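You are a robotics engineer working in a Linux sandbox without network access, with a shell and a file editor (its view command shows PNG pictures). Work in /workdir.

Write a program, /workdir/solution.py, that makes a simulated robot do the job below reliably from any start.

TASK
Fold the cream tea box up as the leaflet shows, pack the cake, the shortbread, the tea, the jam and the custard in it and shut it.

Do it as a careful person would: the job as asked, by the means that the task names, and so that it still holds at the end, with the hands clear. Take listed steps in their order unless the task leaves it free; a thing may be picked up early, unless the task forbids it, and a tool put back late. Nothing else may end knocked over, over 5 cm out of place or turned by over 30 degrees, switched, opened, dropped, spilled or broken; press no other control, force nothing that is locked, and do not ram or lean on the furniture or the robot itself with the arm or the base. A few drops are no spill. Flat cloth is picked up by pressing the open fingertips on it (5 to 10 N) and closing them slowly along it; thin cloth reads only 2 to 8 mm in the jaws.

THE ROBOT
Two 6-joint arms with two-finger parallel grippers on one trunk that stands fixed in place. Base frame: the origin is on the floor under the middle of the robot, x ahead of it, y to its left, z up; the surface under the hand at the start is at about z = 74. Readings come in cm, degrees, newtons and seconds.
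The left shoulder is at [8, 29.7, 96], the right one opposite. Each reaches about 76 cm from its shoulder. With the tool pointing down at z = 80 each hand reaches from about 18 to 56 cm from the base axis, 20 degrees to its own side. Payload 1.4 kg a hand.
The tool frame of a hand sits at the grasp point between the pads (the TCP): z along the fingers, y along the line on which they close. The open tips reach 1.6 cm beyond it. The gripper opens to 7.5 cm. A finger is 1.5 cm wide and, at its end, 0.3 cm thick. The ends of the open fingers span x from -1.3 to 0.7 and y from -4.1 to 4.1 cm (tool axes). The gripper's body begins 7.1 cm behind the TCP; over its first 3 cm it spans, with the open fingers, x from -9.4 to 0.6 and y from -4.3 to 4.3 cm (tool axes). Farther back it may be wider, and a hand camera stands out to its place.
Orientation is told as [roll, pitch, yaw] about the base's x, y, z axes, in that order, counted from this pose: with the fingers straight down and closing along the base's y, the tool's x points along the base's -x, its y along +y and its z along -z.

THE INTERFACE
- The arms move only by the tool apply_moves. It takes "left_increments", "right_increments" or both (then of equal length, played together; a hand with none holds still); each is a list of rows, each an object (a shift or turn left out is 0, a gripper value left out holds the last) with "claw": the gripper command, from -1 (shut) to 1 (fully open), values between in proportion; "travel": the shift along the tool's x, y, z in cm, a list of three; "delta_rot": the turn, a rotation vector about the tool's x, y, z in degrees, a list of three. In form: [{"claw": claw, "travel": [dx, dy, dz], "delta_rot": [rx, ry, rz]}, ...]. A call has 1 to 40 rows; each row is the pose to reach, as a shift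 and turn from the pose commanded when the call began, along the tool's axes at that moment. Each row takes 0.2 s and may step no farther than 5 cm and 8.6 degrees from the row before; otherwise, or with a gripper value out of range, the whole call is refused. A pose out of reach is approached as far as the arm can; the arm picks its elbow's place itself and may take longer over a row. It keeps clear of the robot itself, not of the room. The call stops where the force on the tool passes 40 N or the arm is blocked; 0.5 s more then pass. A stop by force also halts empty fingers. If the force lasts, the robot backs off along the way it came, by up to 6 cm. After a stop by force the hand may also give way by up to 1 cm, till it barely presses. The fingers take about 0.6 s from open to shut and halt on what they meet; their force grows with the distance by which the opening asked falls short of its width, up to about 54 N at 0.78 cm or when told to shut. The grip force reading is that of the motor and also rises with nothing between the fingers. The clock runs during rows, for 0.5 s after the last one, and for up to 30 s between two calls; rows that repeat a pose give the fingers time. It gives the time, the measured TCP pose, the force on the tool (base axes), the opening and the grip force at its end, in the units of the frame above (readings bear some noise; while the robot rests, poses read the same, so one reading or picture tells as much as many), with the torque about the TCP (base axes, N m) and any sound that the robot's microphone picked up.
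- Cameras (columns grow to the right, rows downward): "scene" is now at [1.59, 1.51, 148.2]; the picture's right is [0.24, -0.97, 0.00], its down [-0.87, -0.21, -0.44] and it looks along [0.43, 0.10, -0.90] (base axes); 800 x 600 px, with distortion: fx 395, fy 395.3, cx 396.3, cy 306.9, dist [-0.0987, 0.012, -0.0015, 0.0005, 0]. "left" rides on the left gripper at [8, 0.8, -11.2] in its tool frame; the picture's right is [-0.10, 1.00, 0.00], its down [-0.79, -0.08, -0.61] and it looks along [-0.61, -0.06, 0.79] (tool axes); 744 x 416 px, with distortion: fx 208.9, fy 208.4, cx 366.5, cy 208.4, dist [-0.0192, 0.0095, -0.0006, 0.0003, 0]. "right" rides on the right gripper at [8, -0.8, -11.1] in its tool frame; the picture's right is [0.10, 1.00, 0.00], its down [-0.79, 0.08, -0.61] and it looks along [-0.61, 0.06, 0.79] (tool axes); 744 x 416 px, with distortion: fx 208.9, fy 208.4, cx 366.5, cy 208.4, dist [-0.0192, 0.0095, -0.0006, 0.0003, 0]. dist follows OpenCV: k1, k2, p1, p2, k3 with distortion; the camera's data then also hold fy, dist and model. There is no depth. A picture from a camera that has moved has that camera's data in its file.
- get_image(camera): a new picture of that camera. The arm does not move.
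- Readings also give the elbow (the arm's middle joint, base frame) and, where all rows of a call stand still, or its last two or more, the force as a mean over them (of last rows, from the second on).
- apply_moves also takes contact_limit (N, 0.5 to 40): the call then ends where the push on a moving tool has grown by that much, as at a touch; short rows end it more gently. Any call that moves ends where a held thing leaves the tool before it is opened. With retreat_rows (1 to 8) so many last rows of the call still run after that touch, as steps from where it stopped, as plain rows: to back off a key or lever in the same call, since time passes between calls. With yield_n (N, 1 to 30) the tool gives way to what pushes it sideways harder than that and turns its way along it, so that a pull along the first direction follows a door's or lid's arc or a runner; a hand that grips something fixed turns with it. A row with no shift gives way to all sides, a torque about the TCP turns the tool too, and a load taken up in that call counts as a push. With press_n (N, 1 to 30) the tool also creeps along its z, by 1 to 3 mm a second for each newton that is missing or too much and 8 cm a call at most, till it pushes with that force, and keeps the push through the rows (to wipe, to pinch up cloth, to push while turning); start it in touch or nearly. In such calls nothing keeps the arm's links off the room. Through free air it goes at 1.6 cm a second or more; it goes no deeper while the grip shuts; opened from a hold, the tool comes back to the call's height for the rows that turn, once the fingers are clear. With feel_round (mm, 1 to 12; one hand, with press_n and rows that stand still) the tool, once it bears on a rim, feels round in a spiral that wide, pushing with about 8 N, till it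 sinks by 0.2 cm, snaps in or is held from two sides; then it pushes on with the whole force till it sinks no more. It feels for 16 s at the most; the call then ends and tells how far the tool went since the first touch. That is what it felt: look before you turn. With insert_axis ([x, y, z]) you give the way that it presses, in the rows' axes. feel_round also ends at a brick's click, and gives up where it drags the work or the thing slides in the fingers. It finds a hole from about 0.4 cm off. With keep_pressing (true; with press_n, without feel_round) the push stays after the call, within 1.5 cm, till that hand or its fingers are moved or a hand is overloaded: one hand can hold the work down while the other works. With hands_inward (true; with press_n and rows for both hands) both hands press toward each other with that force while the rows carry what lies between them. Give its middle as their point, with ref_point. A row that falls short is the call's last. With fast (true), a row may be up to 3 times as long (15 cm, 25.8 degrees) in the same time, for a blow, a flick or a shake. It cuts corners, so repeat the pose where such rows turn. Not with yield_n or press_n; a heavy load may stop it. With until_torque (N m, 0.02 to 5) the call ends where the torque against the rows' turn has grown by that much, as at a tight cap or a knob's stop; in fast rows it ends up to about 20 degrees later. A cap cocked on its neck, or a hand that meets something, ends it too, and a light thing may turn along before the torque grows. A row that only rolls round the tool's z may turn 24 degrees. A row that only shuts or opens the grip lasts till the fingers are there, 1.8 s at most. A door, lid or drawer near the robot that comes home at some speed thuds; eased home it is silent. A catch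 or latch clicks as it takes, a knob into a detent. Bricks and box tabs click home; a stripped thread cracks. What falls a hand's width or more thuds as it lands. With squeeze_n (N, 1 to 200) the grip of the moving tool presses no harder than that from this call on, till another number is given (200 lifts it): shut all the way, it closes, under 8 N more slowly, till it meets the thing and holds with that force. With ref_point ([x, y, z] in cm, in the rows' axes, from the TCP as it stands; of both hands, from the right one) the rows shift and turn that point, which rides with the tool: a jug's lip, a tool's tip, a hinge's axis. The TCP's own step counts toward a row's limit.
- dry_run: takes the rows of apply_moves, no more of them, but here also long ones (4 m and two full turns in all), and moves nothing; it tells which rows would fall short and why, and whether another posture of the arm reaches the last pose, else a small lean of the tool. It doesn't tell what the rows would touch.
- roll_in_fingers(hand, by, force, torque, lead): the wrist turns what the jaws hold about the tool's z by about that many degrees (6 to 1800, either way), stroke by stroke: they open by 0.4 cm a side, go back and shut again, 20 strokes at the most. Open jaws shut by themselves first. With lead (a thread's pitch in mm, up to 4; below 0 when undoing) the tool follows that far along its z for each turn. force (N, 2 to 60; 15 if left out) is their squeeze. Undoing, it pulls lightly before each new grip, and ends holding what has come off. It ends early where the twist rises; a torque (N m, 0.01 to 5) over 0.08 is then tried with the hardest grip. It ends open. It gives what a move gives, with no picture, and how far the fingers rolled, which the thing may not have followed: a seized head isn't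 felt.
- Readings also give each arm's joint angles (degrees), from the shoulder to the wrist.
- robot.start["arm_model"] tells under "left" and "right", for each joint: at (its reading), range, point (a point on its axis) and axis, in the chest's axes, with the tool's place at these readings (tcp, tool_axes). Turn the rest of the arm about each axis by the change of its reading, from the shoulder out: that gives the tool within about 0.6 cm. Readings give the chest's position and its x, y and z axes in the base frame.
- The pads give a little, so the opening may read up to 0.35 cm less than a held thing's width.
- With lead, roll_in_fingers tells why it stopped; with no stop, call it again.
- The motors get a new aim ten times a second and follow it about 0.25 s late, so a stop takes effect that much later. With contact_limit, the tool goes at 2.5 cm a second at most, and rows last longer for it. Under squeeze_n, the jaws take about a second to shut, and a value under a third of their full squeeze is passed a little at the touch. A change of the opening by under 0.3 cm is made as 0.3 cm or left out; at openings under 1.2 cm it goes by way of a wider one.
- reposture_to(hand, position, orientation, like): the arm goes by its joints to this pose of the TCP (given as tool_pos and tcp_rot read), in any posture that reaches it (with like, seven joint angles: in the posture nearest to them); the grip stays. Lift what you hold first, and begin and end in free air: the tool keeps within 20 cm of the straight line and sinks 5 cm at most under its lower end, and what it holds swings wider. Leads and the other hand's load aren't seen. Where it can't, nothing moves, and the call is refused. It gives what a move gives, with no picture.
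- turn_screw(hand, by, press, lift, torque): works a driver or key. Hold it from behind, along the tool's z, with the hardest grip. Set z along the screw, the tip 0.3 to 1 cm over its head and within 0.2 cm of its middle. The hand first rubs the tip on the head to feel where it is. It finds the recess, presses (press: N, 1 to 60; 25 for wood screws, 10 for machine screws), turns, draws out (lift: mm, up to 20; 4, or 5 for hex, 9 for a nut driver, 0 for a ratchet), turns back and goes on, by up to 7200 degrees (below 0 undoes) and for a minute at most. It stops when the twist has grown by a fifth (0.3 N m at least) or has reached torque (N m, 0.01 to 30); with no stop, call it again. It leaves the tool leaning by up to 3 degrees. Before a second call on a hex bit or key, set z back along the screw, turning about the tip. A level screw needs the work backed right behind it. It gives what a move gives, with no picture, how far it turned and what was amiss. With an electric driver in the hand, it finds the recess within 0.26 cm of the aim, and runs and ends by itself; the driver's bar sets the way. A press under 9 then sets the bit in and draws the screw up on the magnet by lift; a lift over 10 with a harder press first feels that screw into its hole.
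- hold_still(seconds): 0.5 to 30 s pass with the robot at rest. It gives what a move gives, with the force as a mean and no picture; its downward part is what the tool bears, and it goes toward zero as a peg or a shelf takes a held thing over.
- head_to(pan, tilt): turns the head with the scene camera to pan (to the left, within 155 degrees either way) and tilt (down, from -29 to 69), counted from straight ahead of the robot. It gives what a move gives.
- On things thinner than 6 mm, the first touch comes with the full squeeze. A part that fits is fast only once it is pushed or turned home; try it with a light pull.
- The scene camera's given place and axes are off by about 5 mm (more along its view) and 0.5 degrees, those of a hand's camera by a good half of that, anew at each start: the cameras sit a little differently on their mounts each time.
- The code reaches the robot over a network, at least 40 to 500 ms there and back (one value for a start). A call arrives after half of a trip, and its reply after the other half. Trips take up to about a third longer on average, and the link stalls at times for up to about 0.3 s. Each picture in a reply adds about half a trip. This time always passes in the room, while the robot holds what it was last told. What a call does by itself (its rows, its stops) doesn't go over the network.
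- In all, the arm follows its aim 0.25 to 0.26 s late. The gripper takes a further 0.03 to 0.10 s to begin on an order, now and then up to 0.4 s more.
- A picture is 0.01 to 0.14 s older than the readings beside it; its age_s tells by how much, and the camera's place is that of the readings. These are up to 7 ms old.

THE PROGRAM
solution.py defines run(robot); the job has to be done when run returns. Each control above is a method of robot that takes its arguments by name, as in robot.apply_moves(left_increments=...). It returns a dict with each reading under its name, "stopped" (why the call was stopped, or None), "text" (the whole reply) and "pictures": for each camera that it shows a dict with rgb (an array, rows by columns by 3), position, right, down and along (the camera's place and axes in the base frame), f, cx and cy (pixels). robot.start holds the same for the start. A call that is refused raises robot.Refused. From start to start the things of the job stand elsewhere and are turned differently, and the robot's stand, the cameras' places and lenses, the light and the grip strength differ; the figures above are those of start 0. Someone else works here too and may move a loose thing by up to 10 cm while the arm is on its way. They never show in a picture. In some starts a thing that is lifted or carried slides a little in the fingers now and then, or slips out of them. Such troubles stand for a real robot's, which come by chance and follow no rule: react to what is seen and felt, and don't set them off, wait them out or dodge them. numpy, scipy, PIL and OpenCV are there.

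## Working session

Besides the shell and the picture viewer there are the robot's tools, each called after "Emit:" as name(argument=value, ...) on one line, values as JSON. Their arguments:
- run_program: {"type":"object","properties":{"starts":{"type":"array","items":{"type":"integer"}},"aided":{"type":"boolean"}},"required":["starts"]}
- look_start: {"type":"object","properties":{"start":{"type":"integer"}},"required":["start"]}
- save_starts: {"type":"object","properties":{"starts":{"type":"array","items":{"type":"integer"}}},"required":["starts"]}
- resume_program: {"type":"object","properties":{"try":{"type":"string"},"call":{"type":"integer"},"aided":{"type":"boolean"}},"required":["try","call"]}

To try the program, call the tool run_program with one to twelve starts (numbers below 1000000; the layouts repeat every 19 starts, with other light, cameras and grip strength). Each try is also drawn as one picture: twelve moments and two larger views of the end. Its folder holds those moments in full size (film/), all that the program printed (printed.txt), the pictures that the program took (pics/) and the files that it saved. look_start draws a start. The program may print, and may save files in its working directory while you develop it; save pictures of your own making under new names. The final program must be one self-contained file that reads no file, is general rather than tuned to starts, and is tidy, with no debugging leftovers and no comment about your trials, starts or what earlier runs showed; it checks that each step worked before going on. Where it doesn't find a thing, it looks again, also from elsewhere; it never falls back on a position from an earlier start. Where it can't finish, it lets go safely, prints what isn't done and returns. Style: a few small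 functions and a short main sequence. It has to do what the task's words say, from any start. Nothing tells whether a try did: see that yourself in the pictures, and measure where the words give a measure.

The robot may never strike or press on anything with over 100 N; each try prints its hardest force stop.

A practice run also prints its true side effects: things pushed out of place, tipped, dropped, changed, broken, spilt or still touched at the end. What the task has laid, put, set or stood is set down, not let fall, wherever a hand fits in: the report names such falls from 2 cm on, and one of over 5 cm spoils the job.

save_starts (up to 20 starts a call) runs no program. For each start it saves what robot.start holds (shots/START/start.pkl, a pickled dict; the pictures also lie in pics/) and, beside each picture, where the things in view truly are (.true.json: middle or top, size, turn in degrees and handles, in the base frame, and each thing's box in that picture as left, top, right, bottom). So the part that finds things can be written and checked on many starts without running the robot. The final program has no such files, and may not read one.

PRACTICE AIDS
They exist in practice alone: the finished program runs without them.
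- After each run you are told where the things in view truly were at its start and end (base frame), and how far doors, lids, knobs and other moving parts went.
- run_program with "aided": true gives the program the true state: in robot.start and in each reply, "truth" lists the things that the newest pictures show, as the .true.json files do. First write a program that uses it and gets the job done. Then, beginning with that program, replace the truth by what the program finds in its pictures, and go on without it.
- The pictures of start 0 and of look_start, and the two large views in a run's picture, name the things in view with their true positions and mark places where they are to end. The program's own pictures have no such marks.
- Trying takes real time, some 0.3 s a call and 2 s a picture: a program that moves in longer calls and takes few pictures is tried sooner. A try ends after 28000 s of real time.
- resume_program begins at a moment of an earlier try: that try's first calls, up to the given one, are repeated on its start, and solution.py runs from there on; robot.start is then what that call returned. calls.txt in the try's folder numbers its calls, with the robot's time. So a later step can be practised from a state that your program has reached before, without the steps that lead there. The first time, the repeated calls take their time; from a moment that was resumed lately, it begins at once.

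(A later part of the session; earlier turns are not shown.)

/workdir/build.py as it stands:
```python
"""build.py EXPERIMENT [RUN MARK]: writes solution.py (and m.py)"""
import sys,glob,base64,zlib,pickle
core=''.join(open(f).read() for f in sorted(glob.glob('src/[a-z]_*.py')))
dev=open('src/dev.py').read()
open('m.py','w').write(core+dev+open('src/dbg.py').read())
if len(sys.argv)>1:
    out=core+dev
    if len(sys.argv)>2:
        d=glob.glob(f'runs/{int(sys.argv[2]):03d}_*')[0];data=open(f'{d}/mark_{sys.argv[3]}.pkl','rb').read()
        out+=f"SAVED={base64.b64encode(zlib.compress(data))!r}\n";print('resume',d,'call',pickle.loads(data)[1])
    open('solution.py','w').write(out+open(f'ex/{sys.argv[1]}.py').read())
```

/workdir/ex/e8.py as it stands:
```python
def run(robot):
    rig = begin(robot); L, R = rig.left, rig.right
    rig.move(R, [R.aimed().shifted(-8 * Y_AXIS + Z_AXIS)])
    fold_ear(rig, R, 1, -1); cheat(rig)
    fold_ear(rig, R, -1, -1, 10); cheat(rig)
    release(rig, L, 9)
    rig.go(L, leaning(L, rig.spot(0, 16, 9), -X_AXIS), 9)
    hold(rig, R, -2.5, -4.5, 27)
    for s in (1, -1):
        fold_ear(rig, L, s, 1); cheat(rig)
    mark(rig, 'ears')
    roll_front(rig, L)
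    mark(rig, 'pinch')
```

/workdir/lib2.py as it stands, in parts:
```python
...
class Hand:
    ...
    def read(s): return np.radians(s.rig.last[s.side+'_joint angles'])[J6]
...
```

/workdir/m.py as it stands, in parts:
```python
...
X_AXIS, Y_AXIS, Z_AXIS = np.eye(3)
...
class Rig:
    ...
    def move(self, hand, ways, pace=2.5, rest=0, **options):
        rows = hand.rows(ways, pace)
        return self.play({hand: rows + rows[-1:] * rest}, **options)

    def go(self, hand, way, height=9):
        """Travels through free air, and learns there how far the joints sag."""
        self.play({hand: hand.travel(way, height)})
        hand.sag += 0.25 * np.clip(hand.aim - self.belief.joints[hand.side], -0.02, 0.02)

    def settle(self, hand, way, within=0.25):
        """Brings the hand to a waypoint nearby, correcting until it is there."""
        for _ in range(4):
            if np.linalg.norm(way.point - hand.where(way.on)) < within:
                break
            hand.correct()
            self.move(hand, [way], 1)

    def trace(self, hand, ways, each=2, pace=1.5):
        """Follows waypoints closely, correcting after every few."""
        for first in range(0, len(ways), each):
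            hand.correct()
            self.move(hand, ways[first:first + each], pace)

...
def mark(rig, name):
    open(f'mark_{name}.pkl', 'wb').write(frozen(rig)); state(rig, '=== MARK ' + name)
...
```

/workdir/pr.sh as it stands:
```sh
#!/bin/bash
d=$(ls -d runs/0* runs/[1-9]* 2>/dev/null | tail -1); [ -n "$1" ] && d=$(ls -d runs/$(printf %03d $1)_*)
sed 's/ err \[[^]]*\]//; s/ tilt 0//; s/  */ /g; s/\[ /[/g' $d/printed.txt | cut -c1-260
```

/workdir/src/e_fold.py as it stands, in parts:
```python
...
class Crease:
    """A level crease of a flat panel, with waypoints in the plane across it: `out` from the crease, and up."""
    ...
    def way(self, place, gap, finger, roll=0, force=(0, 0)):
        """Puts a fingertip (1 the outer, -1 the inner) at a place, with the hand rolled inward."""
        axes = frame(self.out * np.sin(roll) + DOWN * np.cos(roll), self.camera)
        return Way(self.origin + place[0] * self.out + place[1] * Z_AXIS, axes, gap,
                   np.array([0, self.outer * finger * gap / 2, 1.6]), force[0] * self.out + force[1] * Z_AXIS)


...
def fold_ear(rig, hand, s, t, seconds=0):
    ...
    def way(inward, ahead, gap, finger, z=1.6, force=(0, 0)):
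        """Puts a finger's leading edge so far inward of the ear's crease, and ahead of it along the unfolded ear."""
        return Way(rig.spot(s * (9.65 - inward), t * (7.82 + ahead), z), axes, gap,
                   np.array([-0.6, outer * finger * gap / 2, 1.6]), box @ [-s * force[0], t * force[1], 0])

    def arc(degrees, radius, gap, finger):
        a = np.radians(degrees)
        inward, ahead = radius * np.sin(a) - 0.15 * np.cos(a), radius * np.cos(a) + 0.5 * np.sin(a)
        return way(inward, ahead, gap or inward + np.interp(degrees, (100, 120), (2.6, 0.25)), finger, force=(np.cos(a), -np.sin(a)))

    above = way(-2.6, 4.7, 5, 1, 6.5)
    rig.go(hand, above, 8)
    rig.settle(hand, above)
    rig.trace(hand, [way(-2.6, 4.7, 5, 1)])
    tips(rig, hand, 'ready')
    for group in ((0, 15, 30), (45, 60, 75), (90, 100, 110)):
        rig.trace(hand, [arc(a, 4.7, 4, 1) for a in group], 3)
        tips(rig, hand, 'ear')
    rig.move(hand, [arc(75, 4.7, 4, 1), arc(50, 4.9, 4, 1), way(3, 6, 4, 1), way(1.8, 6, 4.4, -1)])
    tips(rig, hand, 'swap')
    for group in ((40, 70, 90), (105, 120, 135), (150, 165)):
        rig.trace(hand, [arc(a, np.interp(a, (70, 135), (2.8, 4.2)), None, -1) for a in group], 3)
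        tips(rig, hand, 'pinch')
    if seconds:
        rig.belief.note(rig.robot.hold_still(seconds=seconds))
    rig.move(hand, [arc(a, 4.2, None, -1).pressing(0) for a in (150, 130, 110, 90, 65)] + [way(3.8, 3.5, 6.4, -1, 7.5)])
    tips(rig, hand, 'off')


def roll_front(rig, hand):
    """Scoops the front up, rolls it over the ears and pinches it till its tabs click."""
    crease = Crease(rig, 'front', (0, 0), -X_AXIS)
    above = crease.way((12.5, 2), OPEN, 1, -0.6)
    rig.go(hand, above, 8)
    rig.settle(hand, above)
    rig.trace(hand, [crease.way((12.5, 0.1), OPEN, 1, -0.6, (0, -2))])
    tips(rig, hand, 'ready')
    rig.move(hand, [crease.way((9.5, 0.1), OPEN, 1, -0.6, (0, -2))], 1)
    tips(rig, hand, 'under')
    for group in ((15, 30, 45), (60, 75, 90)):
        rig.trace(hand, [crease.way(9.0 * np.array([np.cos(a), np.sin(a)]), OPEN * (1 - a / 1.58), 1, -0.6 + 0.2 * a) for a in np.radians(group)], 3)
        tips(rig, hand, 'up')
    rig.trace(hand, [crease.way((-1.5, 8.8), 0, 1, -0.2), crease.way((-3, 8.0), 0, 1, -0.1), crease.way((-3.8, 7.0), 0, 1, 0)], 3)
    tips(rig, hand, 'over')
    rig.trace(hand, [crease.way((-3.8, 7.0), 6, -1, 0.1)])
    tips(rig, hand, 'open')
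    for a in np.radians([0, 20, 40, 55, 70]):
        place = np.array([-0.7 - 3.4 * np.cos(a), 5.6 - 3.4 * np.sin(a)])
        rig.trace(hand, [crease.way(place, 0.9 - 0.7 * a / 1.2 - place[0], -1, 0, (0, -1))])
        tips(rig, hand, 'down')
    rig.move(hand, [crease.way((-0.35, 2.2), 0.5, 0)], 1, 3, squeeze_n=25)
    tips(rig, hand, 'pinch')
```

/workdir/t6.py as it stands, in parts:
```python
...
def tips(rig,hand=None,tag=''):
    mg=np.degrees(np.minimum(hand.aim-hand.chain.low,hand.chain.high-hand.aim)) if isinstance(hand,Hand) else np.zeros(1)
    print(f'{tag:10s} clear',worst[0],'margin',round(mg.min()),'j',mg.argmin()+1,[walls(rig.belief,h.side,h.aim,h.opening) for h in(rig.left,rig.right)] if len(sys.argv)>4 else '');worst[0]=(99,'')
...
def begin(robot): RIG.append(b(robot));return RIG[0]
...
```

Emit:
resume_program(try="runs/026_start9", call=95, aided=true)

```text
start 9: the program ran to its end; ended at 300 s after 71 calls; force stops 1, the hardest at 40 N; side effects: teabox inner is still touched; picture: runs/028_start9/film.png
truly, at the start (base frame, cm): cream tea box middle [39.3, -10.7, 74.1], turned 177.0 degrees; cake middle [24.3, 31.7, 75.2], turned 40.0 degrees; cream tea box inside top [39.3, -10.8, 74.3], turned 177.0 degrees; shortbread middle [30.7, 14.3, 75.0], turned -126.0 degrees; tea middle [47.9, 35.7, 74.9], turned -82.0 degrees; jam middle [53.3, 17.2, 75.0], turned -121.0 degrees; custard middle [43.6, 19.3, 75.2], turned 138.0 degrees; cream tea box right front ear middle [27.6, 0.7, 74.1], turned to -0.0 degrees (shut 90.0, open 0.0); cream tea box right side middle [27.0, -10.0, 74.1], turned to 0.0 degrees (shut 90.0, open 0.0); cream tea box front wall middle [39.9, 0.1, 74.1], turned to -0.0 degrees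 (shut 90.0, open 0.0); cream tea box wall top middle [40.1, 3.1, 74.1], turned to -0.0 degrees (shut 90.0, open 0.0); cream tea box right back ear middle [26.4, -20.7, 74.1], turned to 0.0 degrees (shut 90.0, open 0.0); cream tea box inner wall middle [40.2, 6.1, 74.1], turned to -0.0 degrees (shut 90.0, open 0.0); cream tea box back wall middle [38.7, -21.5, 74.1], turned to -0.0 degrees (shut 90.0, open 0.0); cream tea box left front ear middle [52.2, -0.6, 74.1], turned to -0.0 degrees (shut 90.0, open 0.0); cream tea box left side middle [51.6, -11.4, 74.1], turned to 0.0 degrees (shut 90.0, open 0.0)
truly, at the end (base frame, cm): cream tea box middle [39.4, -19.2, 74.3], turned 171.0 degrees; cake middle [24.3, 31.7, 75.2], turned 40.0 degrees; cream tea box inside top [39.4, -19.4, 74.4], turned 171.0 degrees; shortbread middle [30.7, 14.3, 75.0], turned -126.0 degrees; tea middle [47.9, 35.7, 74.9], turned -82.0 degrees; jam middle [53.3, 17.2, 75.0], turned -121.0 degrees; custard middle [43.6, 19.3, 75.2], turned 138.0 degrees; cream tea box inner wall middle [41.7, -4.5, 77.1], turned to 27.7 degrees (shut 90.0, open 0.0); cream tea box wall top middle [41.5, -5.7, 74.4], turned to 42.0 degrees (shut 90.0, open 0.0); cream tea box front wall middle [41.1, -8.5, 74.2], turned to 0.9 degrees (shut 90.0, open 0.0); cream tea box right front ear middle [32.3, -8.6, 77.6], turned to 58.9 degrees (shut 90.0, open 0.0); cream tea box right side middle [28.7, -17.5, 76.6], turned to 62.6 degrees (shut 90.0, open 0.0); cream tea box left front ear middle [48.2, -12.5, 77.6], turned to 87.4 degrees (shut 90.0, open 0.0); cream tea box right back ear middle [30.1, -25.3, 78.1], turned to 97.0 degrees (shut 90.0, open 0.0); cream tea box left side middle [49.7, -20.8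, 76.8], turned to 72.7 degrees (shut 90.0, open 0.0); cream tea box back wall middle [37.7, -29.9, 74.4], turned to -1.2 degrees (shut 90.0, open 0.0)
truly, parts that move: cream tea box right front ear turns from 90 (shut) to 0 (open) degrees: -0 at the start, -1 to 107 on the way, 58.9 at the end; cream tea box right side turns from 90 (shut) to 0 (open) degrees: 0 at the start, 0 to 91.1 on the way, 62.6 at the end; cream tea box front wall turns from 90 (shut) to 0 (open) degrees: -0 at the start, -0 to 63.5 on the way, 0.9 at the end; cream tea box wall top turns from 90 (shut) to 0 (open) degrees: -0 at the start, -0 to 42 on the way, 42 at the end; cream tea box right back ear turns from 90 (shut) to 0 (open) degrees: 0 at the start, -0.4 to 167.9 on the way, 97 at the end; cream tea box inner wall turns from 90 (shut) to 0 (open) degrees: -0 at the start, -1.9 to 27.7 on the way, 27.7 at the end; cream tea box back wall turns from 90 (shut) to 0 (open) degrees: -0 at the start, -2.1 to 2.4 on the way, -1.2 at the end; cream tea box left front ear turns from 90 (shut) to 0 (open) degrees: -0 at the start, -1 to 169.2 on the way, 87.4 at the end
.3 18.3 -0.4] [-0.2 12.1  3.6] F [-7.   3.   2.2] w 7.29 0.5  | 156 [ 41.3 -10.5  -6. ] err [0.6 0.8 0. ] tilt 0 top:12 inner:-1 LS:73 LFE:88 LBE:54 RS:63 RFE:59 RBE:98
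up l aim [-0.  12.8  7.3] tips [ 0.  15.   5.6] [ 0.  11.5  7.1] F [ 1.3  2.  -3.1] w 3.77 0.4  | 157 [ 41.3 -10.9  -7. ] err [0.6 1.2 1. ] tilt 2 front:18 top:31 inner:8 back:2 LS:73 LFE:88 LBE:54 RS:63 RFE:59 RBE:98
up l aim [-0.   8.1  9.2] tips [-0.1  9.1  9.3] F [-7.8  6.8 -1. ] w 0.23 36.6  | 158 [ 40.9 -12.3  -8. ] err [1.  2.6 2. ] tilt 2 front:64 top:13 inner:-2 back:2 LS:73 LFE:88 LBE:54 RS:63 RFE:76 RBE:97
over l aim [-0.   4.4  7.1] tips [-0.4  4.8  8.1] F [-5.   7.2  5.3] w 0.23 37.1  | 159 [ 40.1 -17.3  -8. ] err [1.8 7.6 2. ] tilt 2 front:48 top:30 inner:7 LS:73 LFE:88 LBE:54 RS:63 RFE:66 RBE:97
open l aim [-0.   7.4  7.2] tips [0.2 8.9 6.5] [0.2 2.9 6.5] F [ 6.5 -6.2  0.1] w 5.98 0.0  | 160 [ 39.3 -19.9  -8. ] err [ 2.6 10.2  2. ] tilt 0 front:29 top:16 inner:1 LS:73 LFE:88 LBE:54 RS:63 RFE:59 RBE:97
down l aim [0.  6.5 5.6] tips [0.5 8.9 5.8] [0.6 3.9 6.1] F [-8.9  6.  -0.4] w 4.97 0.0  | 161 [ 39.3 -19.9  -8. ] err [ 2.6 10.2  2. ] tilt 0 front:29 top:16 inner:1 LS:73 LFE:88 LBE:54 RS:63 RFE:59 RBE:97
down l aim [-0.   6.6  4.5] tips [0.  8.9 4.2] [-0.   4.2  4.4] F [-4.1  2.7  1.3] w 4.67 0.1  | 162 [ 39.3 -19.9  -8. ] err [ 2.6 10.2  2. ] tilt 0 front:29 top:16 inner:1 LS:73 LFE:88 LBE:54 RS:63 RFE:59 RBE:97
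down l aim [0.  6.7 3.5] tips [0.  8.6 3. ] [-0.   4.9  3.1] F [ 0.8 -1.7  2. ] w 3.77 0.0  | 163 [ 39.3 -19.8  -8. ] err [ 2.6 10.1  2. ] tilt 0 front:23 top:15 inner:1 LS:73 LFE:88 LBE:54 RS:63 RFE:59 RBE:97
down l aim [-0.   7.   2.9] tips [0.3 8.2 3. ] [0.3 5.2 3.1] F [-8.6  4.5 -0.3] w 2.99 0.5  | 164 [ 39.4 -19.8  -9. ] err [ 2.5 10.1  3. ] tilt 0 front:23 top:15 inner:1 LS:73 LFE:88 LBE:54 RS:63 RFE:59 RBE:97
   !! 165 ['stopped in row 1 (left hand): the held thing left the tool; the commanded pose is now the measured one']
down l aim [0.2 6.8 2.7] tips [0.2 7.8 2.7] [0.2 5.9 2.7] F [-0.6  0.3  1.5] w 1.98 6.4  | 165 [ 39.4 -19.7  -9. ] err [ 2.5 10.   3. ] tilt 0 front:9 top:30 inner:10 LS:73 LFE:88 LBE:54 RS:63 RFE:59 RBE:97
pinch l aim [-0.   7.8  2.3] tips [0.2 6.8 2.8] [0.2 6.  2.9] F [ 3.1 -2.3  2.4] w 0.76 15.9  | 166 [ 39.4 -19.2  -9. ] err [2.5 9.5 3. ] tilt 1 top:42 inner:28 back:-1 LS:73 LFE:87 LBE:54 RS:63 RFE:59 RBE:97
=== MARK pinch | 166 [ 39.4 -19.2  -9. ] err [2.5 9.5 3. ] tilt 1 top:42 inner:28 back:-1 LS:73 LFE:87 LBE:54 RS:63 RFE:59 RBE:97
```

```bash
cd /workdir && ./pr.sh | sed -n '1,43p' | sed 's/top:14?*//; s/inner:-1?*//' | cut -c1-190
```

```text
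ready r aim [9.7 -13. 1.3] tips [6.7 -13. 1.2] [11.7 -13. 1.1] F [-0.1 -0.2 1.7] w 5.01 0.1 | 101 [38.2 -10.6 -3. ]   LS:73 RS:75?
ear r aim [5.4 -12.6 1.3] tips [3.3 -12.6 0.9] [7.3 -12.6 0.9] F [6.6 -1.5 -1.8] w 4.03 0.4 | 102 [38.2 -10.6 -3. ] tilt 1   back:-1 LS:86 LBE:34 RS:75?
ear r aim [3.1 -10. 1.3] tips [1.1 -10.1 1.3] [5.1 -10.1 1.3] F [4.7 -1. -2.7] w 4.03 0.4 | 103 [38.2 -10.6 -3. ] tilt 1   LS:85 LBE:74 RS:75?
ear r aim [3.2 -7.2 1.3] tips [1.6 -7.1 1.6] [5.6 -7.1 1.7] F [-4.9 -2.7 1.5] w 4.03 0.1 | 104 [38.2 -10.6 -3. ]   LS:78 LBE:109 RS:75?
swap r aim [10. -14.3 1.3] tips [8.5 -14.3 1.6] [12.8 -14.3 1.7] F [-5. 1.8 0.8] w 4.32 0.2 | 105 [38.2 -10.6 -3. ]   LS:78? LBE:54 RS:75
pinch r aim [9.3 -8.8 1.3] tips [5.7 -8.8 0.9] [11.6 -8.8 0.7] F [5.4 -0.6 -2.5] w 5.82 0.1 | 106 [38.2 -10.6 -3. ]   LS:72 LBE:90 RS:75?
pinch r aim [8.2 -5.7 1.3] tips [7.5 -8. 1.3] [10.9 -8.1 1.3] F [-4.1 -7.7 1.4] w 3.31 0.5 | 107 [38.3 -10.5 -2. ] tilt 1   back:-1 LS:76 LBE:98 RS:75
pinch r aim [9.2 -4.4 1.3] tips [10.1 -5.9 1.7] [11.7 -6. 1.8] F [-4.6 -9.8 3.9] w 1.54 0.1 | 108 [39.2 -9.5 3. ] tilt 2 front:2   back:-2 LS:85 LBE:101 RS:75
off r aim [9. -11.8 7.2] tips [6.2 -10.3 7.1] [12.5 -10.1 7.3] F [-0.6 1.5 -1.8] w 6.35 0.2 | 109 [39.3 -9.5 3. ]   LS:85? LBE:55 RS:75
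ready r aim [-9.8 -13. 1.3] tips [-12.6 -13.1 1.2] [-7.5 -13.1 1.2] F [0.6 0.5 2.3] w 5.04 0.0 | 112 [39.3 -9.5 3. ]   LS:85? LBE:55? RS:75
ear r aim [-5.4 -12.6 1.3] tips [-7.5 -12.6 1.3] [-3.5 -12.6 1.3] F [-4.8 -1. 0.8] w 4.05 0.0 | 113 [39.3 -9.5 3. ]   LS:85? LBE:55? RS:91 RBE:28
ear r aim [-3.1 -10. 1.3] tips [-5.1 -10.1 1.4] [-1.1 -10. 1.4] F [-4.6 -1.7 1.4] w 4.05 0.5 | 114 [39.3 -9.5 3. ]   LS:85? LBE:55 RS:91 RBE:72
ear r aim [-3.2 -7.2 1.3] tips [-5.1 -7.2 1.4] [-1.1 -7.2 1.3] F [2.6 -2. -0.4] w 4.05 0.2 | 115 [39.3 -9.5 3. ]   LS:85? LBE:55 RS:91 RBE:112
swap r aim [-10.1 -14.3 1.3] tips [-11.8 -14.4 1.3] [-7.5 -14.4 1.3] F [3.4 0.7 -1.1] w 4.35 0.1 | 116 [39.3 -9.5 3. ]   LS:85? LBE:55? RS:75 RBE:56
pinch r aim [-9.3 -8.8 1.3] tips [-11.8 -8.7 1.4] [-6.1 -8.7 1.4] F [-3.8 -1.5 1.9] w 5.77 0.1 | 117 [39.3 -9.5 3. ]   LS:85? LBE:55? RS:76 RBE:93
pinch r aim [-8.2 -5.7 1.3] tips [-10.6 -6.1 1. ] [-7.3 -6.2 0.9] F [-1.6 -1.4 1.1] w 3.31 0.5 | 118 [39.3 -9.5 3. ]   LS:85? LBE:55? RS:82 RBE:133
pinch r aim [-9.2 -4.4 1.3] tips [-10.1 -4.7 1.1] [-8.9 -4.7 1.1] F [3.7 -1.3 -2.4] w 1.27 0.7 | 119 [39.3 -9.5 3. ]   LS:73 LBE:55? RS:87 RBE:168
off r aim [-9.1 -11.8 7.2] tips [-10.8 -11.9 7.5] [-4.5 -11.9 7.8] F [-1.4 0.7 -2.9] w 6.3 0.1 | 121 [39.3 -9.5 3. ]   LS:73? LBE:55? RS:75 RBE:98
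ready l aim [9.7 13. 1.3] tips [12. 13.1 1.1] [7. 13.1 1.2] F [-0.4 -0.1 1.5] w 4.99 0.1 | 132 [39.2 -9.5 3. ]   LS:73 LBE:55 RS:75 RBE:98
ear l aim [5.4 12.6 1.3] tips [7. 12.8 0.6] [3. 12.8 0.6] F [5.4 -0.9 -2. ] w 4.0 0.6 | 133 [39.2 -9.5 3. ] top:12  LS:88 LFE:28 LBE:54 RS:75 RBE:98
ear l aim [3.1 10. 1.3] tips [5.2 9.9 1.1] [1.2 9.9 1.1] F [-1.3 2.4 -0.3] w 4.0 0.1 | 134 [39.2 -9.5 3. ] top:12  LS:84 LFE:76 LBE:54 RS:75 RBE:98
ear l aim [3.2 7.2 1.3] tips [5.8 7.1 2.1] [1.8 7. 2.1] F [-3.7 4.6 1.6] w 4.0 0.1 | 135 [39.2 -9.5 3. ] top:12  LS:75 LFE:112 LBE:54 RS:75 RBE:98
swap l aim [10. 14.3 1.3] tips [13. 14. 2.2] [8.7 14. 2. ] F [-6.1 2.8 1.1] w 4.3 0.1 | 136 [39.2 -9.5 3. ] top:12  LS:73 LFE:56 LBE:54 RS:75 RBE:98
pinch l aim [9.3 8.8 1.3] tips [12.1 8.5 1.5] [6.3 8.6 1.6] F [-4.5 3.5 1.5] w 5.8 0.2 | 137 [39.2 -9.5 3. ] top:12  LS:73 LFE:94 LBE:54 RS:75 RBE:98
pinch l aim [8.2 5.7 1.3] tips [10.4 6.5 1.4] [7.1 6.5 1.3] F [-6.1 4.5 0.9] w 3.31 0.5 | 138 [39.2 -9.5 3. ] top:12  LS:77 LFE:131 LBE:54 RS:75 RBE:98
pinch l aim [9.2 4.4 1.3] tips [10. 4.8 1.1] [8.5 4.7 1.1] F [-6.8 5.8 1.6] w 1.5 0.5 | 139 [39.2 -9.5 3. ] top:12  LS:81 LFE:169 LBE:54 RS:75 RBE:98
off l aim [9. 11.8 7.2] tips [11.9 11.3 6.8] [5.6 11.4 6.8] F [-0.3 0.1 -1.8] w 6.3 0.1 | 140 [39.2 -9.4 4. ] top:12  LS:73 LFE:88 LBE:54 RS:75 RBE:98
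ready l aim [-9.8 13. 1.3] tips [-7.7 13.4 1.1] [-12.6 13.4 1.1] F [-0.5 -0.8 1.2] w 4.95 0.1 | 142 [39.2 -9.4 4. ] top:12  LS:73 LFE:88? LBE:54 RS:75 RBE:98
ear l aim [-5.4 12.6 1.3] tips [-3. 12.4 1.5] [-7. 12.4 1.4] F [-4.2 2.4 1.1] w 4.05 0.4 | 143 [39.2 -9.4 4. ] top:12  LS:73 LFE:88 LBE:54 RS:87 RFE:38 RBE:98
ear l aim [-3.1 10. 1.3] tips [-1.1 10. 1.4] [-5.1 10. 1.4] F [-2.7 3.7 1.4] w 4.05 0.3 | 144 [39.2 -9.4 4. ] top:12  LS:73 LFE:88 LBE:54 RS:88 RFE:72 RBE:98
ear l aim [-3.2 7.2 1.3] tips [-1. 7.1 1.6] [-5.1 7.1 1.6] F [-2.6 3.9 2.5] w 4.05 0.1 | 145 [39.2 -9.4 4. ] top:12  LS:73 LFE:88 LBE:54 RS:86 RFE:106 RBE:98
swap l aim [-10.1 14.3 1.3] tips [-8.1 14.9 0.9] [-12.5 14.9 0.9] F [2.9 -1.5 -2.5] w 4.35 0.0 | 146 [39.2 -9.4 4. ] top:12  LS:73 LFE:88? LBE:54 RS:76 RFE:52 RBE:98
pinch l aim [-9.3 8.8 1.3] tips [-6. 8.1 1.9] [-11.8 8.1 1.8] F [-1.6 4.8 2.1] w 5.84 0.0 | 147 [39.2 -9.4 4. ] top:12  LS:73 LFE:88? LBE:54 RS:76 RFE:92 RBE:98
pinch l aim [-8.2 5.7 1.3] tips [-8.2 8.4 1.2] [-11.6 8.3 1.5] F [-3.5 14.6 13.4] w 3.38 1.2 | 148 [39.2 -9.4 4. ] top:12  LS:73 LFE:88? LBE:54 RS:75 RFE:97 RBE:98
 !! 149 ['stopped in row 4 (left hand): the force on the tool passed its limit at 40 N (the readings are from after the stop); the commanded pose is now the measured one']
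pinch l aim [-13.2 8.9 0.3] tips [-12. 8.9 0.1] [-14.5 8.9 0.6] F [-0.6 -0.7 1.7] w 2.53 0.2 | 149 [39.2 -9.4 4. ] top:12  LS:73 LFE:88? LBE:54 RS:53 RFE:107 RBE:98
off l aim [-9.1 11.8 7.2] tips [-4.7 10.4 7.4] [-11. 10.4 7. ] F [-0.7 -1.1 -2.2] w 6.37 0.1 | 150 [41.3 -10.5 -6. ] top:12  LS:73 LFE:88? LBE:54 RS:63 RFE:59 RBE:98
=== MARK ears | 150 [41.3 -10.5 -6. ] top:12  LS:73 LFE:88? LBE:54 RS:63 RFE:59 RBE:98
ready l aim [-0. 17.6 2.4] tips [-0.5 20.6 -0.5] [-0.4 14.6 3.6] F [1.6 1.2 5. ] w 7.27 0.0 | 155 [41.3 -10.5 -6. ] top:12  LS:73 LFE:88 LBE:54 RS:63 RFE:59 RBE:98
under l aim [-0. 14.6 2.4] tips [-0.3 18.3 -0.4] [-0.2 12.1 3.6] F [-7. 3. 2.2] w 7.29 0.5 | 156 [41.3 -10.5 -6. ] top:12  LS:73 LFE:88 LBE:54 RS:63 RFE:59 RBE:98
up l aim [-0. 12.8 7.3] tips [0. 15. 5.6] [0. 11.5 7.1] F [1.3 2. -3.1] w 3.77 0.4 | 157 [41.3 -10.9 -7. ] tilt 2 front:18 top:31 inner:8 back:2 LS:73 LFE:88 LBE:54 RS:63 RFE:59 RBE:98
up l aim [-0. 8.1 9.2] tips [-0.1 9.1 9.3] F [-7.8 6.8 -1. ] w 0.23 36.6 | 158 [40.9 -12.3 -8. ] tilt 2 front:64 top:13 inner:-2 back:2 LS:73 LFE:88 LBE:54 RS:63 RFE:76 RBE:97
over l aim [-0. 4.4 7.1] tips [-0.4 4.8 8.1] F [-5. 7.2 5.3] w 0.23 37.1 | 159 [40.1 -17.3 -8. ] tilt 2 front:48 top:30 inner:7 LS:73 LFE:88 LBE:54 RS:63 RFE:66 RBE:97
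```

```bash
cd /workdir && python3 - <<'EOF'
s=open('src/e_fold.py').read()
s=s.replace("np.interp(degrees, (100, 120), (2.6, 0.25))","np.interp(degrees, (120, 135), (3.3, 0.25))")
s=s.replace("way(1.8, 6, 4.4, -1)]","way(1.8, 6, 5.1, -1)]")
s=s.replace("((40, 70, 90), (105, 120, 135), (150, 165))","((40, 70, 90), (105, 120), (135, 150, 165))")
s=s.replace("way(3.8, 3.5, 6.4, -1, 7.5)","way(3.8, 3.5, 7, -1, 7.5)")
open('src/e_fold.py','w').write(s)
EOF
sed -i 's/fold_ear(rig, R, 1, -1)/fold_ear(rig, R, 1, -1, 3)/; s/fold_ear(rig, R, -1, -1, 10)/fold_ear(rig, R, -1, -1, 3)/' ex/e8.py; python3 build.py e8 26 sides && python3 t6.py e8 26 sides | tail -1
```

```text
resume runs/026_start9 call 95
robot s 131.60000000000073 cpu 2.6766111850738525
```

Emit:
resume_program(try="runs/026_start9", call=95, aided=true)

```text
start 9: the program ran to its end; ended at 296 s after 70 calls; force stops 0; side effects: teabox is still touched; teabox front is still touched; teabox inner is still touched; picture: runs/029_start9/film.png
truly, at the start (base frame, cm): cream tea box middle [39.3, -10.7, 74.1], turned 177.0 degrees; cake middle [24.3, 31.7, 75.2], turned 40.0 degrees; cream tea box inside top [39.3, -10.8, 74.3], turned 177.0 degrees; shortbread middle [30.7, 14.3, 75.0], turned -126.0 degrees; tea middle [47.9, 35.7, 74.9], turned -82.0 degrees; jam middle [53.3, 17.2, 75.0], turned -121.0 degrees; custard middle [43.6, 19.3, 75.2], turned 138.0 degrees; cream tea box right front ear middle [27.6, 0.7, 74.1], turned to -0.0 degrees (shut 90.0, open 0.0); cream tea box right side middle [27.0, -10.0, 74.1], turned to 0.0 degrees (shut 90.0, open 0.0); cream tea box front wall middle [39.9, 0.1, 74.1], turned to -0.0 degrees (shut 90.0, open 0.0); cream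 tea box wall top middle [40.1, 3.1, 74.1], turned to -0.0 degrees (shut 90.0, open 0.0); cream tea box right back ear middle [26.4, -20.7, 74.1], turned to 0.0 degrees (shut 90.0, open 0.0); cream tea box inner wall middle [40.2, 6.1, 74.1], turned to -0.0 degrees (shut 90.0, open 0.0); cream tea box back wall middle [38.7, -21.5, 74.1], turned to -0.0 degrees (shut 90.0, open 0.0); cream tea box left front ear middle [52.2, -0.6, 74.1], turned to -0.0 degrees (shut 90.0, open 0.0); cream tea box left side middle [51.6, -11.4, 74.1], turned to 0.0 degrees (shut 90.0, open 0.0)
truly, at the end (base frame, cm): cream tea box middle [38.1, -10.5, 74.2], turned 177.0 degrees; cake middle [24.3, 31.7, 75.2], turned 40.0 degrees; cream tea box inside top [38.1, -10.7, 74.3], turned 177.0 degrees; shortbread middle [30.7, 14.3, 75.0], turned -126.0 degrees; tea middle [47.9, 35.7, 74.9], turned -82.0 degrees; jam middle [53.3, 17.2, 75.0], turned -121.0 degrees; custard middle [43.6, 19.3, 75.2], turned 138.0 degrees; cream tea box wall top middle [38.6, -2.1, 79.8], turned to 11.2 degrees (shut 90.0, open 0.0); cream tea box front wall middle [38.6, -2.2, 76.8], turned to 86.1 degrees (shut 90.0, open 0.0); cream tea box inner wall middle [38.6, -2.4, 82.7], turned to -1.3 degrees (shut 90.0, open 0.0); cream tea box right back ear middle [30.0, -17.6, 77.6], turned to 95.3 degrees (shut 90.0, open 0.0); cream tea box back wall middle [37.5, -21.4, 74.1], turned to 0.0 degrees (shut 90.0, open 0.0); cream tea box left front ear middle [46.3, -3.1, 77.6], turned to 88.1 degrees (shut 90.0, open 0.0); cream tea box right front ear middle [30.9, -2.2, 77.6], turned to 88.2 degrees (shut 90.0, open 0.0); cream tea box right side middle [27.7, -9.9, 76.7], turned to 71.9 degrees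 (shut 90.0, open 0.0); cream tea box left back ear middle [45.4, -18.5, 77.6], turned to 95.3 degrees (shut 90.0, open 0.0)
truly, parts that move: cream tea box right front ear turns from 90 (shut) to 0 (open) degrees: -0 at the start, -1 to 161 on the way, 88.2 at the end; cream tea box right side turns from 90 (shut) to 0 (open) degrees: 0 at the start, 0 to 91.3 on the way, 71.9 at the end; cream tea box front wall turns from 90 (shut) to 0 (open) degrees: -0 at the start, -0 to 95.1 on the way, 86.1 at the end; cream tea box wall top turns from 90 (shut) to 0 (open) degrees: -0 at the start, -0 to 30.4 on the way, 11.2 at the end; cream tea box right back ear turns from 90 (shut) to 0 (open) degrees: 0 at the start, -0.4 to 166.7 on the way, 95.3 at the end; cream tea box inner wall turns from 90 (shut) to 0 (open) degrees: -0 at the start, -1.3 to 7.7 on the way, -1.3 at the end; cream tea box back wall turns from 90 (shut) to 0 (open) degrees: -0 at the start, -1.3 to -0 on the way, 0 at the end; cream tea box left front ear turns from 90 (shut) to 0 (open) degrees: -0 at the start, -1 to 165.8 on the way, 88.1 at the end
 [-0.2 18.4 -0.1] [-0.1 12.3  3.8] F [-4.7  3.7  1.7] w 7.36 1.2  | 155 [ 38.1 -10.5  -3. ] err [0.6 0.7 0. ] tilt 0 top:13 inner:-1 LS:72 LFE:84 LBE:95 RS:73 RFE:81 RBE:95
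up l aim [-0.  12.8  7.3] tips [-0.  14.5  5.9] [-0.1 11.   7.5] F [ 1.2  1.6 -3.7] w 3.82 0.7  | 156 [ 38.1 -10.5  -3. ] err [0.6 0.7 0. ] tilt 0 front:28 top:30 inner:8 LS:72 LFE:84 LBE:95 RS:73 RFE:81 RBE:95
up l aim [-0.   8.1  9.2] tips [ 0.2  8.7 10.2] F [-6.5  7.4  0.2] w 0.28 51.2  | 157 [ 38.1 -10.5  -3. ] err [0.6 0.7 0. ] tilt 0 front:73 top:22 inner:3 LS:72 LFE:84 LBE:95 RS:73 RFE:83 RBE:95
over l aim [-0.   4.4  7.1] tips [0.1 3.6 9.2] F [-4.8  6.4  4.4] w 0.3 50.8  | 158 [ 38.1 -10.5  -3. ] err [0.6 0.7 0. ] tilt 0 front:95 top:30 inner:7 LS:71 LFE:107 LBE:95 RS:72 RFE:107 RBE:95
open l aim [-0.   7.3  7.4] tips [-0.6 10.3  6.7] [-0.7  4.3  6.1] F [-0.9  0.6  2.1] w 6.05 0.5  | 159 [ 38.1 -10.5  -3. ] err [0.6 0.7 0. ] tilt 0 front:70 top:19 inner:3 LS:72 LFE:84 LBE:95 RS:72 RFE:82 RBE:95
down l aim [-0.   6.6  5.7] tips [-0.4 10.   5. ] [-0.4  4.9  4.8] F [ 4.8 -4.5  1.3] w 5.06 0.7  | 160 [ 38.1 -10.5  -3. ] err [0.6 0.7 0. ] tilt 0 front:70 top:19 inner:2 LS:72 LFE:84 LBE:95 RS:72 RFE:82 RBE:95
down l aim [-0.   6.6  4.6] tips [-0.4  9.5  4.2] [-0.4  5.   4. ] F [ 4.4 -2.6  0.1] w 4.58 0.7  | 161 [ 38.1 -10.5  -3. ] err [0.6 0.7 0. ] tilt 0 front:74 top:17 inner:2 LS:72 LFE:84 LBE:95 RS:72 RFE:84 RBE:95
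down l aim [-0.   6.7  3.6] tips [-0.2  8.8  3.5] [-0.2  5.   3.5] F [ 5.7 -3.3  0.3] w 3.8 0.9  | 162 [ 38.1 -10.5  -3. ] err [0.6 0.7 0. ] tilt 0 front:82 top:16 inner:1 LS:71 LFE:87 LBE:95 RS:72 RFE:87 RBE:95
down l aim [-0.  7.  3.] tips [0.  8.5 3.1] [0.  5.5 3.1] F [ 6.  -4.1  1.5] w 3.01 1.1  | 163 [ 38.1 -10.5  -3. ] err [0.6 0.7 0. ] tilt 0 front:86 top:16 inner:1 LS:71 LFE:88 LBE:95 RS:72 RFE:88 RBE:95
down l aim [-0.   7.3  2.6] tips [0.1 8.3 3.1] [0.1 6.3 3.1] F [ 5.3 -3.9  3.4] w 2.05 1.3  | 164 [ 38.1 -10.5  -3. ] err [0.6 0.7 0. ] tilt 0 front:88 top:12 inner:-1 LS:71 LFE:89 LBE:95 RS:72 RFE:89 RBE:95
   !! 165 ['stopped in row 5 (left hand): the held thing left the tool; the commanded pose is now the measured one']
pinch l aim [-0.   8.2  3.2] tips [-0.   8.4  3.2] [-0.   7.9  3.2] F [-0.   0.6 -0.6] w 0.51 0.8  | 165 [ 38.1 -10.5  -3. ] err [0.6 0.7 0. ] tilt 0 front:86 top:11 inner:-1 LS:71 LFE:88 LBE:95 RS:72 RFE:88 RBE:95
=== MARK pinch | 165 [ 38.1 -10.5  -3. ] err [0.6 0.7 0. ] tilt 0 front:86 top:11 inner:-1 LS:71 LFE:88 LBE:95 RS:72 RFE:88 RBE:95
```

```bash
cd /workdir && ./pr.sh | grep -v '^ear\|^swap\|^ready' | sed 's/top:14?* inner:-1?*//' | cut -c1-190 | head -22
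```

```text
pinch r aim [9.7 -8.8 1.3] tips [5.7 -8.9 0.9] [12.2 -8.9 0.7] F [6.7 -0.5 -2.6] w 6.51 0.1 | 104 [38.2 -10.6 -3. ]  LS:73 LBE:90 RS:75?
pinch r aim [9.6 -6.8 1.3] tips [6.1 -6.7 1. ] [12.9 -6.7 1. ] F [-2.1 -1.3 -1.1] w 6.81 0.2 | 105 [38.2 -10.6 -3. ]  LS:70 LBE:111 RS:75
pinch r aim [9.2 -4.4 1.3] tips [9.2 -5.1 1.8] [10.7 -5.1 1.9] F [-6.1 -2.6 1.7] w 1.54 0.7 | 106 [38.2 -10.6 -3. ]  LS:80 LBE:167 RS:75
off r aim [9.3 -11.8 7.2] tips [6.5 -11.9 7.5] [13.5 -12. 7.7] F [-0.4 0.2 -1.9] w 6.99 0.0 | 108 [38.2 -10.6 -3. ]  LS:72 LBE:95 RS:75
pinch r aim [-9.7 -8.8 1.3] tips [-12.7 -8.6 1.4] [-6.2 -8.5 1.5] F [-3.1 -1.9 3.2] w 6.49 0.1 | 115 [38.2 -10.6 -3. ]  LS:72? LBE:95? RS:75 RBE:95
pinch r aim [-9.6 -6.8 1.3] tips [-12.9 -6.9 1.2] [-6.2 -6.9 1.2] F [-2.6 -1.7 2. ] w 6.79 0.3 | 116 [38.2 -10.6 -3. ]  LS:72? LBE:95? RS:75 RBE:113
pinch r aim [-9.2 -4.4 1.3] tips [-10.4 -4.9 1. ] [-9. -4.9 1. ] F [4.4 -0.5 -2.4] w 1.47 0.6 | 117 [38.2 -10.6 -3. ]  LS:72? LBE:95 RS:85 RBE:166
off r aim [-9.4 -11.8 7.2] tips [-11.8 -11.7 7.3] [-4.6 -11.7 7.6] F [-1.1 2.3 -2.9] w 7.25 0.1 | 119 [38.2 -10.6 -3. ]  LS:72? LBE:95? RS:75 RBE:95
pinch l aim [9.7 8.8 1.3] tips [12.5 8.5 1.6] [6. 8.5 1.6] F [-7.1 4.4 1.1] w 6.49 0.1 | 133 [38.1 -10.6 -3. ] top:13 inner:-1 LS:73 LFE:92 LBE:95 RS:75 RBE:95
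pinch l aim [9.6 6.8 1.3] tips [13.1 7. 1.2] [6.3 7. 1.2] F [-7.7 5.4 0.1] w 6.79 0.1 | 134 [38.1 -10.6 -3. ] top:13 inner:-1 LS:70 LFE:111 LBE:95 RS:75 RBE:95
pinch l aim [9.2 4.4 1.3] tips [10. 5.6 1. ] [8.6 5.5 1. ] F [-7.8 5.6 0.8] w 1.47 0.8 | 135 [38.1 -10.6 -3. ] top:13 inner:-1 LS:81 LFE:166 LBE:95 RS:75 RBE:95
off l aim [9.3 11.8 7.2] tips [12.9 11.8 6.5] [5.9 11.8 6.5] F [0.3 0. -1.8] w 6.97 0.0 | 136 [38.1 -10.6 -3. ] top:13 inner:-1 LS:72 LFE:84 LBE:95 RS:75 RBE:95
pinch l aim [-9.7 8.8 1.3] tips [-6. 8.2 1.9] [-12.5 8.2 1.7] F [-2.6 2.8 1.9] w 6.53 0.0 | 146 [38.1 -10.6 -3. ] top:13 inner:-1 LS:72 LFE:84? LBE:95 RS:77 RFE:92 RBE:95
pinch l aim [-9.6 6.8 1.3] tips [-6.2 6.6 1.3] [-13.1 6.6 1.3] F [-2.1 1.9 1.6] w 6.85 0.5 | 147 [38.1 -10.6 -3. ] top:13 inner:-1 LS:72 LFE:84? LBE:95 RS:77 RFE:111 RBE:95
pinch l aim [-9.2 4.4 1.3] tips [-9.1 5.4 0.6] [-10.4 5.4 0.6] F [-3. 5.7 1.7] w 1.27 0.6 | 148 [38.1 -10.6 -3. ] top:13 inner:-1 LS:72 LFE:84? LBE:95 RS:88 RFE:161 RBE:95
off l aim [-9.4 11.8 7.2] tips [-5.6 11.7 7.3] [-12.6 11.7 7.2] F [-0.7 -0.5 -2.2] w 7.04 0.0 | 149 [38.1 -10.6 -3. ] top:13 inner:-1 LS:72 LFE:84? LBE:95 RS:73 RFE:81 RBE:95
=== MARK ears | 149 [38.1 -10.6 -3. ] top:13 inner:-1 LS:72 LFE:84? LBE:95 RS:73 RFE:81 RBE:95
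under l aim [-0. 14.6 2.4] tips [-0.2 18.4 -0.1] [-0.1 12.3 3.8] F [-4.7 3.7 1.7] w 7.36 1.2 | 155 [38.1 -10.5 -3. ] top:13 inner:-1 LS:72 LFE:84 LBE:95 RS:73 RFE:81 RBE:95
up l aim [-0. 12.8 7.3] tips [-0. 14.5 5.9] [-0.1 11. 7.5] F [1.2 1.6 -3.7] w 3.82 0.7 | 156 [38.1 -10.5 -3. ] front:28 top:30 inner:8 LS:72 LFE:84 LBE:95 RS:73 RFE:81 RBE:95
up l aim [-0. 8.1 9.2] tips [0.2 8.7 10.2] F [-6.5 7.4 0.2] w 0.28 51.2 | 157 [38.1 -10.5 -3. ] front:73 top:22 inner:3 LS:72 LFE:84 LBE:95 RS:73 RFE:83 RBE:95
over l aim [-0. 4.4 7.1] tips [0.1 3.6 9.2] F [-4.8 6.4 4.4] w 0.3 50.8 | 158 [38.1 -10.5 -3. ] front:95 top:30 inner:7 LS:71 LFE:107 LBE:95 RS:72 RFE:107 RBE:95
open l aim [-0. 7.3 7.4] tips [-0.6 10.3 6.7] [-0.7 4.3 6.1] F [-0.9 0.6 2.1] w 6.05 0.5 | 159 [38.1 -10.5 -3. ] front:70 top:19 inner:3 LS:72 LFE:84 LBE:95 RS:72 RFE:82 RBE:95
```

```bash
cd /workdir && python3 - <<'EOF'
s=open('src/e_fold.py').read()
a=s.index("def roll_front")
s=s[:a]+'''def roll_front(rig, hand):
    """Scoops the front up, rolls it over the ears and pinches it till its tabs click."""
    crease = Crease(rig, 'front', (0, 0), -X_AXIS)
    above = crease.way((12.5, 2), 0, 0, -0.75)
    rig.go(hand, above, 8)
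    rig.settle(hand, above)
    rig.trace(hand, [crease.way((12.5, 0.3), 0, 0, -0.75)])
    tips(rig, hand, 'ready')
    rig.move(hand, [crease.way((9.8, 0.3), 0, 0, -0.75)], 1)
    tips(rig, hand, 'under')
    for group in ((15, 30, 45), (60, 75, 90)):
        rig.trace(hand, [crease.way(8.9 * np.array([np.cos(a), np.sin(a)]), 0, 0, -0.75 + 0.25 * a) for a in np.radians(group)], 3)
        tips(rig, hand, 'up')
    for a in np.radians([20, 40, 60, 75]):
        rig.trace(hand, [crease.way((-0.1 - 4 * np.sin(a), 5.6 + 4 * np.cos(a) - 0.3 * np.cos(a)), 0, 0, -0.35 + 0.27 * a)])
        tips(rig, hand, 'over')
    rig.trace(hand, [crease.way((-3.8, 6.8), 6, -1, 0)])
    tips(rig, hand, 'open')
    for a in np.radians([0, 20, 40, 55, 70]):
        place = np.array([-0.7 - 3.4 * np.cos(a), 5.6 - 3.4 * np.sin(a)])
        rig.trace(hand, [crease.way(place, 0.9 - 0.7 * a / 1.2 - place[0], -1, 0, (0, -1))])
        tips(rig, hand, 'down')
    rig.move(hand, [crease.way((-0.35, 2.2), 0.5, 0)], 1, 3, squeeze_n=25)
    tips(rig, hand, 'pinch')
'''
open('src/e_fold.py','w').write(s)
EOF
cat > ex/e9.py <<'EOF'
def run(robot):
    rig = begin(robot); L, R = rig.left, rig.right
    roll_front(rig, L)
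    mark(rig, 'pinch')
EOF
python3 build.py e9 29 ears && python3 t6.py e9 29 ears | tail -1
```

```text
resume runs/029_start9 call 149
robot s 25.999999999999964 cpu 0.6507799625396729
```

Emit:
resume_program(try="runs/029_start9", call=149, aided=true)

```text
start 9: the program ran to its end; ended at 298 s after 18 calls; force stops 0; side effects: teabox is still touched; teabox inner is still touched; picture: runs/030_start9/film.png
truly, at the start (base frame, cm): cream tea box middle [39.3, -10.7, 74.1], turned 177.0 degrees; cake middle [24.3, 31.7, 75.2], turned 40.0 degrees; cream tea box inside top [39.3, -10.8, 74.3], turned 177.0 degrees; shortbread middle [30.7, 14.3, 75.0], turned -126.0 degrees; tea middle [47.9, 35.7, 74.9], turned -82.0 degrees; jam middle [53.3, 17.2, 75.0], turned -121.0 degrees; custard middle [43.6, 19.3, 75.2], turned 138.0 degrees; cream tea box right front ear middle [27.6, 0.7, 74.1], turned to -0.0 degrees (shut 90.0, open 0.0); cream tea box right side middle [27.0, -10.0, 74.1], turned to 0.0 degrees (shut 90.0, open 0.0); cream tea box front wall middle [39.9, 0.1, 74.1], turned to -0.0 degrees (shut 90.0, open 0.0); cream tea box wall top middle [40.1, 3.1, 74.1], turned to -0.0 degrees (shut 90.0, open 0.0); cream tea box right back ear middle [26.4, -20.7, 74.1], turned to 0.0 degrees (shut 90.0, open 0.0); cream tea box inner wall middle [40.2, 6.1, 74.1], turned to -0.0 degrees (shut 90.0, open 0.0); cream tea box back wall middle [38.7, -21.5, 74.1], turned to -0.0 degrees (shut 90.0, open 0.0); cream tea box left front ear middle [52.2, -0.6, 74.1], turned to -0.0 degrees (shut 90.0, open 0.0); cream tea box left side middle [51.6, -11.4, 74.1], turned to 0.0 degrees (shut 90.0, open 0.0)
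truly, at the end (base frame, cm): cream tea box middle [38.1, -10.5, 74.1], turned 177.0 degrees; cake middle [24.3, 31.7, 75.2], turned 40.0 degrees; cream tea box inside top [38.1, -10.7, 74.3], turned 177.0 degrees; shortbread middle [30.7, 14.3, 75.0], turned -126.0 degrees; tea middle [47.9, 35.7, 74.9], turned -82.0 degrees; jam middle [53.3, 17.2, 75.0], turned -121.0 degrees; custard middle [43.6, 19.3, 75.2], turned 138.0 degrees; cream tea box inner wall middle [38.3, -6.0, 80.0], turned to 18.9 degrees (shut 90.0, open 0.0); cream tea box wall top middle [38.5, -3.1, 79.6], turned to 59.5 degrees (shut 90.0, open 0.0); cream tea box right back ear middle [30.4, -17.7, 77.3], turned to 95.3 degrees (shut 90.0, open 0.0); cream tea box front wall middle [38.5, -2.6, 76.8], turned to 94.7 degrees (shut 90.0, open 0.0); cream tea box back wall middle [37.5, -21.3, 74.2], turned to 0.0 degrees (shut 90.0, open 0.0); cream tea box left front ear middle [46.2, -4.9, 77.2], turned to 125.7 degrees (shut 90.0, open 0.0); cream tea box right front ear middle [30.7, -4.0, 77.2], turned to 125.7 degrees (shut 90.0, open 0.0); cream tea box right side middle [28.0, -10.0, 76.8], turned to 79.7 degrees (shut 90.0, open 0.0); cream tea box left back ear middle [44.9, -18.5, 77.3], turned to 95.4 degrees (shut 90.0, open 0.0)
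truly, parts that move: cream tea box right front ear turns from 90 (shut) to 0 (open) degrees: -0 at the start, -1 to 161 on the way, 125.7 at the end; cream tea box right side turns from 90 (shut) to 0 (open) degrees: 0 at the start, 0 to 91.3 on the way, 79.7 at the end; cream tea box front wall turns from 90 (shut) to 0 (open) degrees: -0 at the start, -0 to 96.2 on the way, 94.7 at the end; cream tea box wall top turns from 90 (shut) to 0 (open) degrees: -0 at the start, -0 to 59.5 on the way, 59.5 at the end; cream tea box right back ear turns from 90 (shut) to 0 (open) degrees: 0 at the start, -0.4 to 166.7 on the way, 95.3 at the end; cream tea box inner wall turns from 90 (shut) to 0 (open) degrees: -0 at the start, -1.1 to 22.7 on the way, 18.9 at the end; cream tea box back wall turns from 90 (shut) to 0 (open) degrees: -0 at the start, -1.3 to -0 on the way, 0 at the end; cream tea box left front ear turns from 90 (shut) to 0 (open) degrees: -0 at the start, -1 to 165.8 on the way, 125.7 at the end
 [ 38.1 -10.5  -3. ] err [0.6 0.7 0. ] tilt 0 front:75 top:32 inner:8 LS:72 LFE:84 LBE:95 RS:73 RFE:84 RBE:95
over l aim [-0.   6.7  9.2] tips [-0.2  6.2  9.6] F [-4.9  5.7  1.1] w 0.0 39.4  | 157 [ 38.1 -10.5  -3. ] err [0.6 0.7 0. ] tilt 0 front:83 top:31 inner:7 LS:71 LFE:87 LBE:95 RS:72 RFE:87 RBE:95
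over l aim [-0.   5.5  8.6] tips [-0.2  5.3  9.2] F [-5.8  5.9  1.2] w 0.0 39.8  | 158 [ 38.1 -10.5  -3. ] err [0.6 0.7 0. ] tilt 0 front:90 top:30 inner:6 LS:71 LFE:98 LBE:95 RS:72 RFE:97 RBE:95
over l aim [-0.   4.6  7.6] tips [-0.1  4.   8.2] F [-6.1  6.1  2.6] w 0.0 39.4  | 159 [ 38.1 -10.5  -3. ] err [0.6 0.7 0. ] tilt 0 front:95 top:38 inner:10 LS:72 LFE:109 LBE:95 RS:73 RFE:108 RBE:95
over l aim [-0.   4.2  6.7] tips [-0.2  3.8  7.6] F [-6.6  6.9  4.2] w 0.0 39.6  | 160 [ 38.1 -10.5  -3. ] err [0.6 0.7 0. ] tilt 0 front:95 top:41 inner:12 LS:73 LFE:112 LBE:95 RS:74 RFE:111 RBE:95
open l aim [-0.   7.4  6.9] tips [0.2 9.7 6.9] [0.2 3.6 7. ] F [ 5.7 -6.2  4.7] w 6.03 0.4  | 161 [ 38.1 -10.5  -3. ] err [0.6 0.7 0. ] tilt 0 front:96 top:49 inner:14 LS:74 LFE:119 LBE:95 RS:74 RFE:119 RBE:95
down l aim [-0.   6.6  5.7] tips [0.1 8.9 6.5] [0.1 3.8 6.6] F [-6.2  4.9  7.2] w 5.04 0.2  | 162 [ 38.1 -10.5  -3. ] err [0.6 0.7 0. ] tilt 0 front:96 top:51 inner:14 LS:75 LFE:120 LBE:95 RS:75 RFE:119 RBE:95
down l aim [-0.   6.6  4.6] tips [0.1 8.5 6.1] [0.1 3.8 6.2] F [-0.4  0.8 11.7] w 4.71 0.1  | 163 [ 38.1 -10.5  -3. ] err [0.6 0.7 0. ] tilt 0 front:96 top:52 inner:17 LS:76 LFE:122 LBE:95 RS:76 RFE:122 RBE:95
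down l aim [-0.   6.7  3.6] tips [0.1 7.6 5.7] [0.2 3.8 5.9] F [ 3.  -2.1 16.5] w 3.82 0.3  | 164 [ 38.1 -10.5  -3. ] err [0.6 0.7 0. ] tilt 0 front:96 top:54 inner:19 LS:77 LFE:123 LBE:95 RS:78 RFE:123 RBE:95
down l aim [-0.  7.  3.] tips [0.1 6.8 5.5] [0.1 3.8 5.7] F [-0.  -3.3 17.4] w 3.01 1.0  | 165 [ 38.1 -10.5  -3. ] err [0.6 0.7 0. ] tilt 0 front:96 top:54 inner:21 LS:78 LFE:124 LBE:95 RS:78 RFE:124 RBE:95
down l aim [-0.   7.3  2.6] tips [0.1 6.  5.4] [0.1 3.9 5.6] F [ 0.6 -3.8 19.1] w 2.09 2.1  | 166 [ 38.1 -10.5  -3. ] err [0.6 0.7 0. ] tilt 0 front:95 top:54 inner:23 LS:79 LFE:125 LBE:95 RS:79 RFE:125 RBE:95
pinch l aim [-0.   7.8  2.4] tips [0.2 6.1 5.3] [0.2 4.9 5.5] F [-3.9 -0.  11.9] w 1.2 0.6  | 167 [ 38.1 -10.5  -3. ] err [0.6 0.7 0. ] tilt 0 front:95 top:60 inner:19 LS:80 LFE:126 LBE:95 RS:80 RFE:126 RBE:95
=== MARK pinch | 167 [ 38.1 -10.5  -3. ] err [0.6 0.7 0. ] tilt 0 front:95 top:60 inner:19 LS:80 LFE:126 LBE:95 RS:80 RFE:126 RBE:95
```

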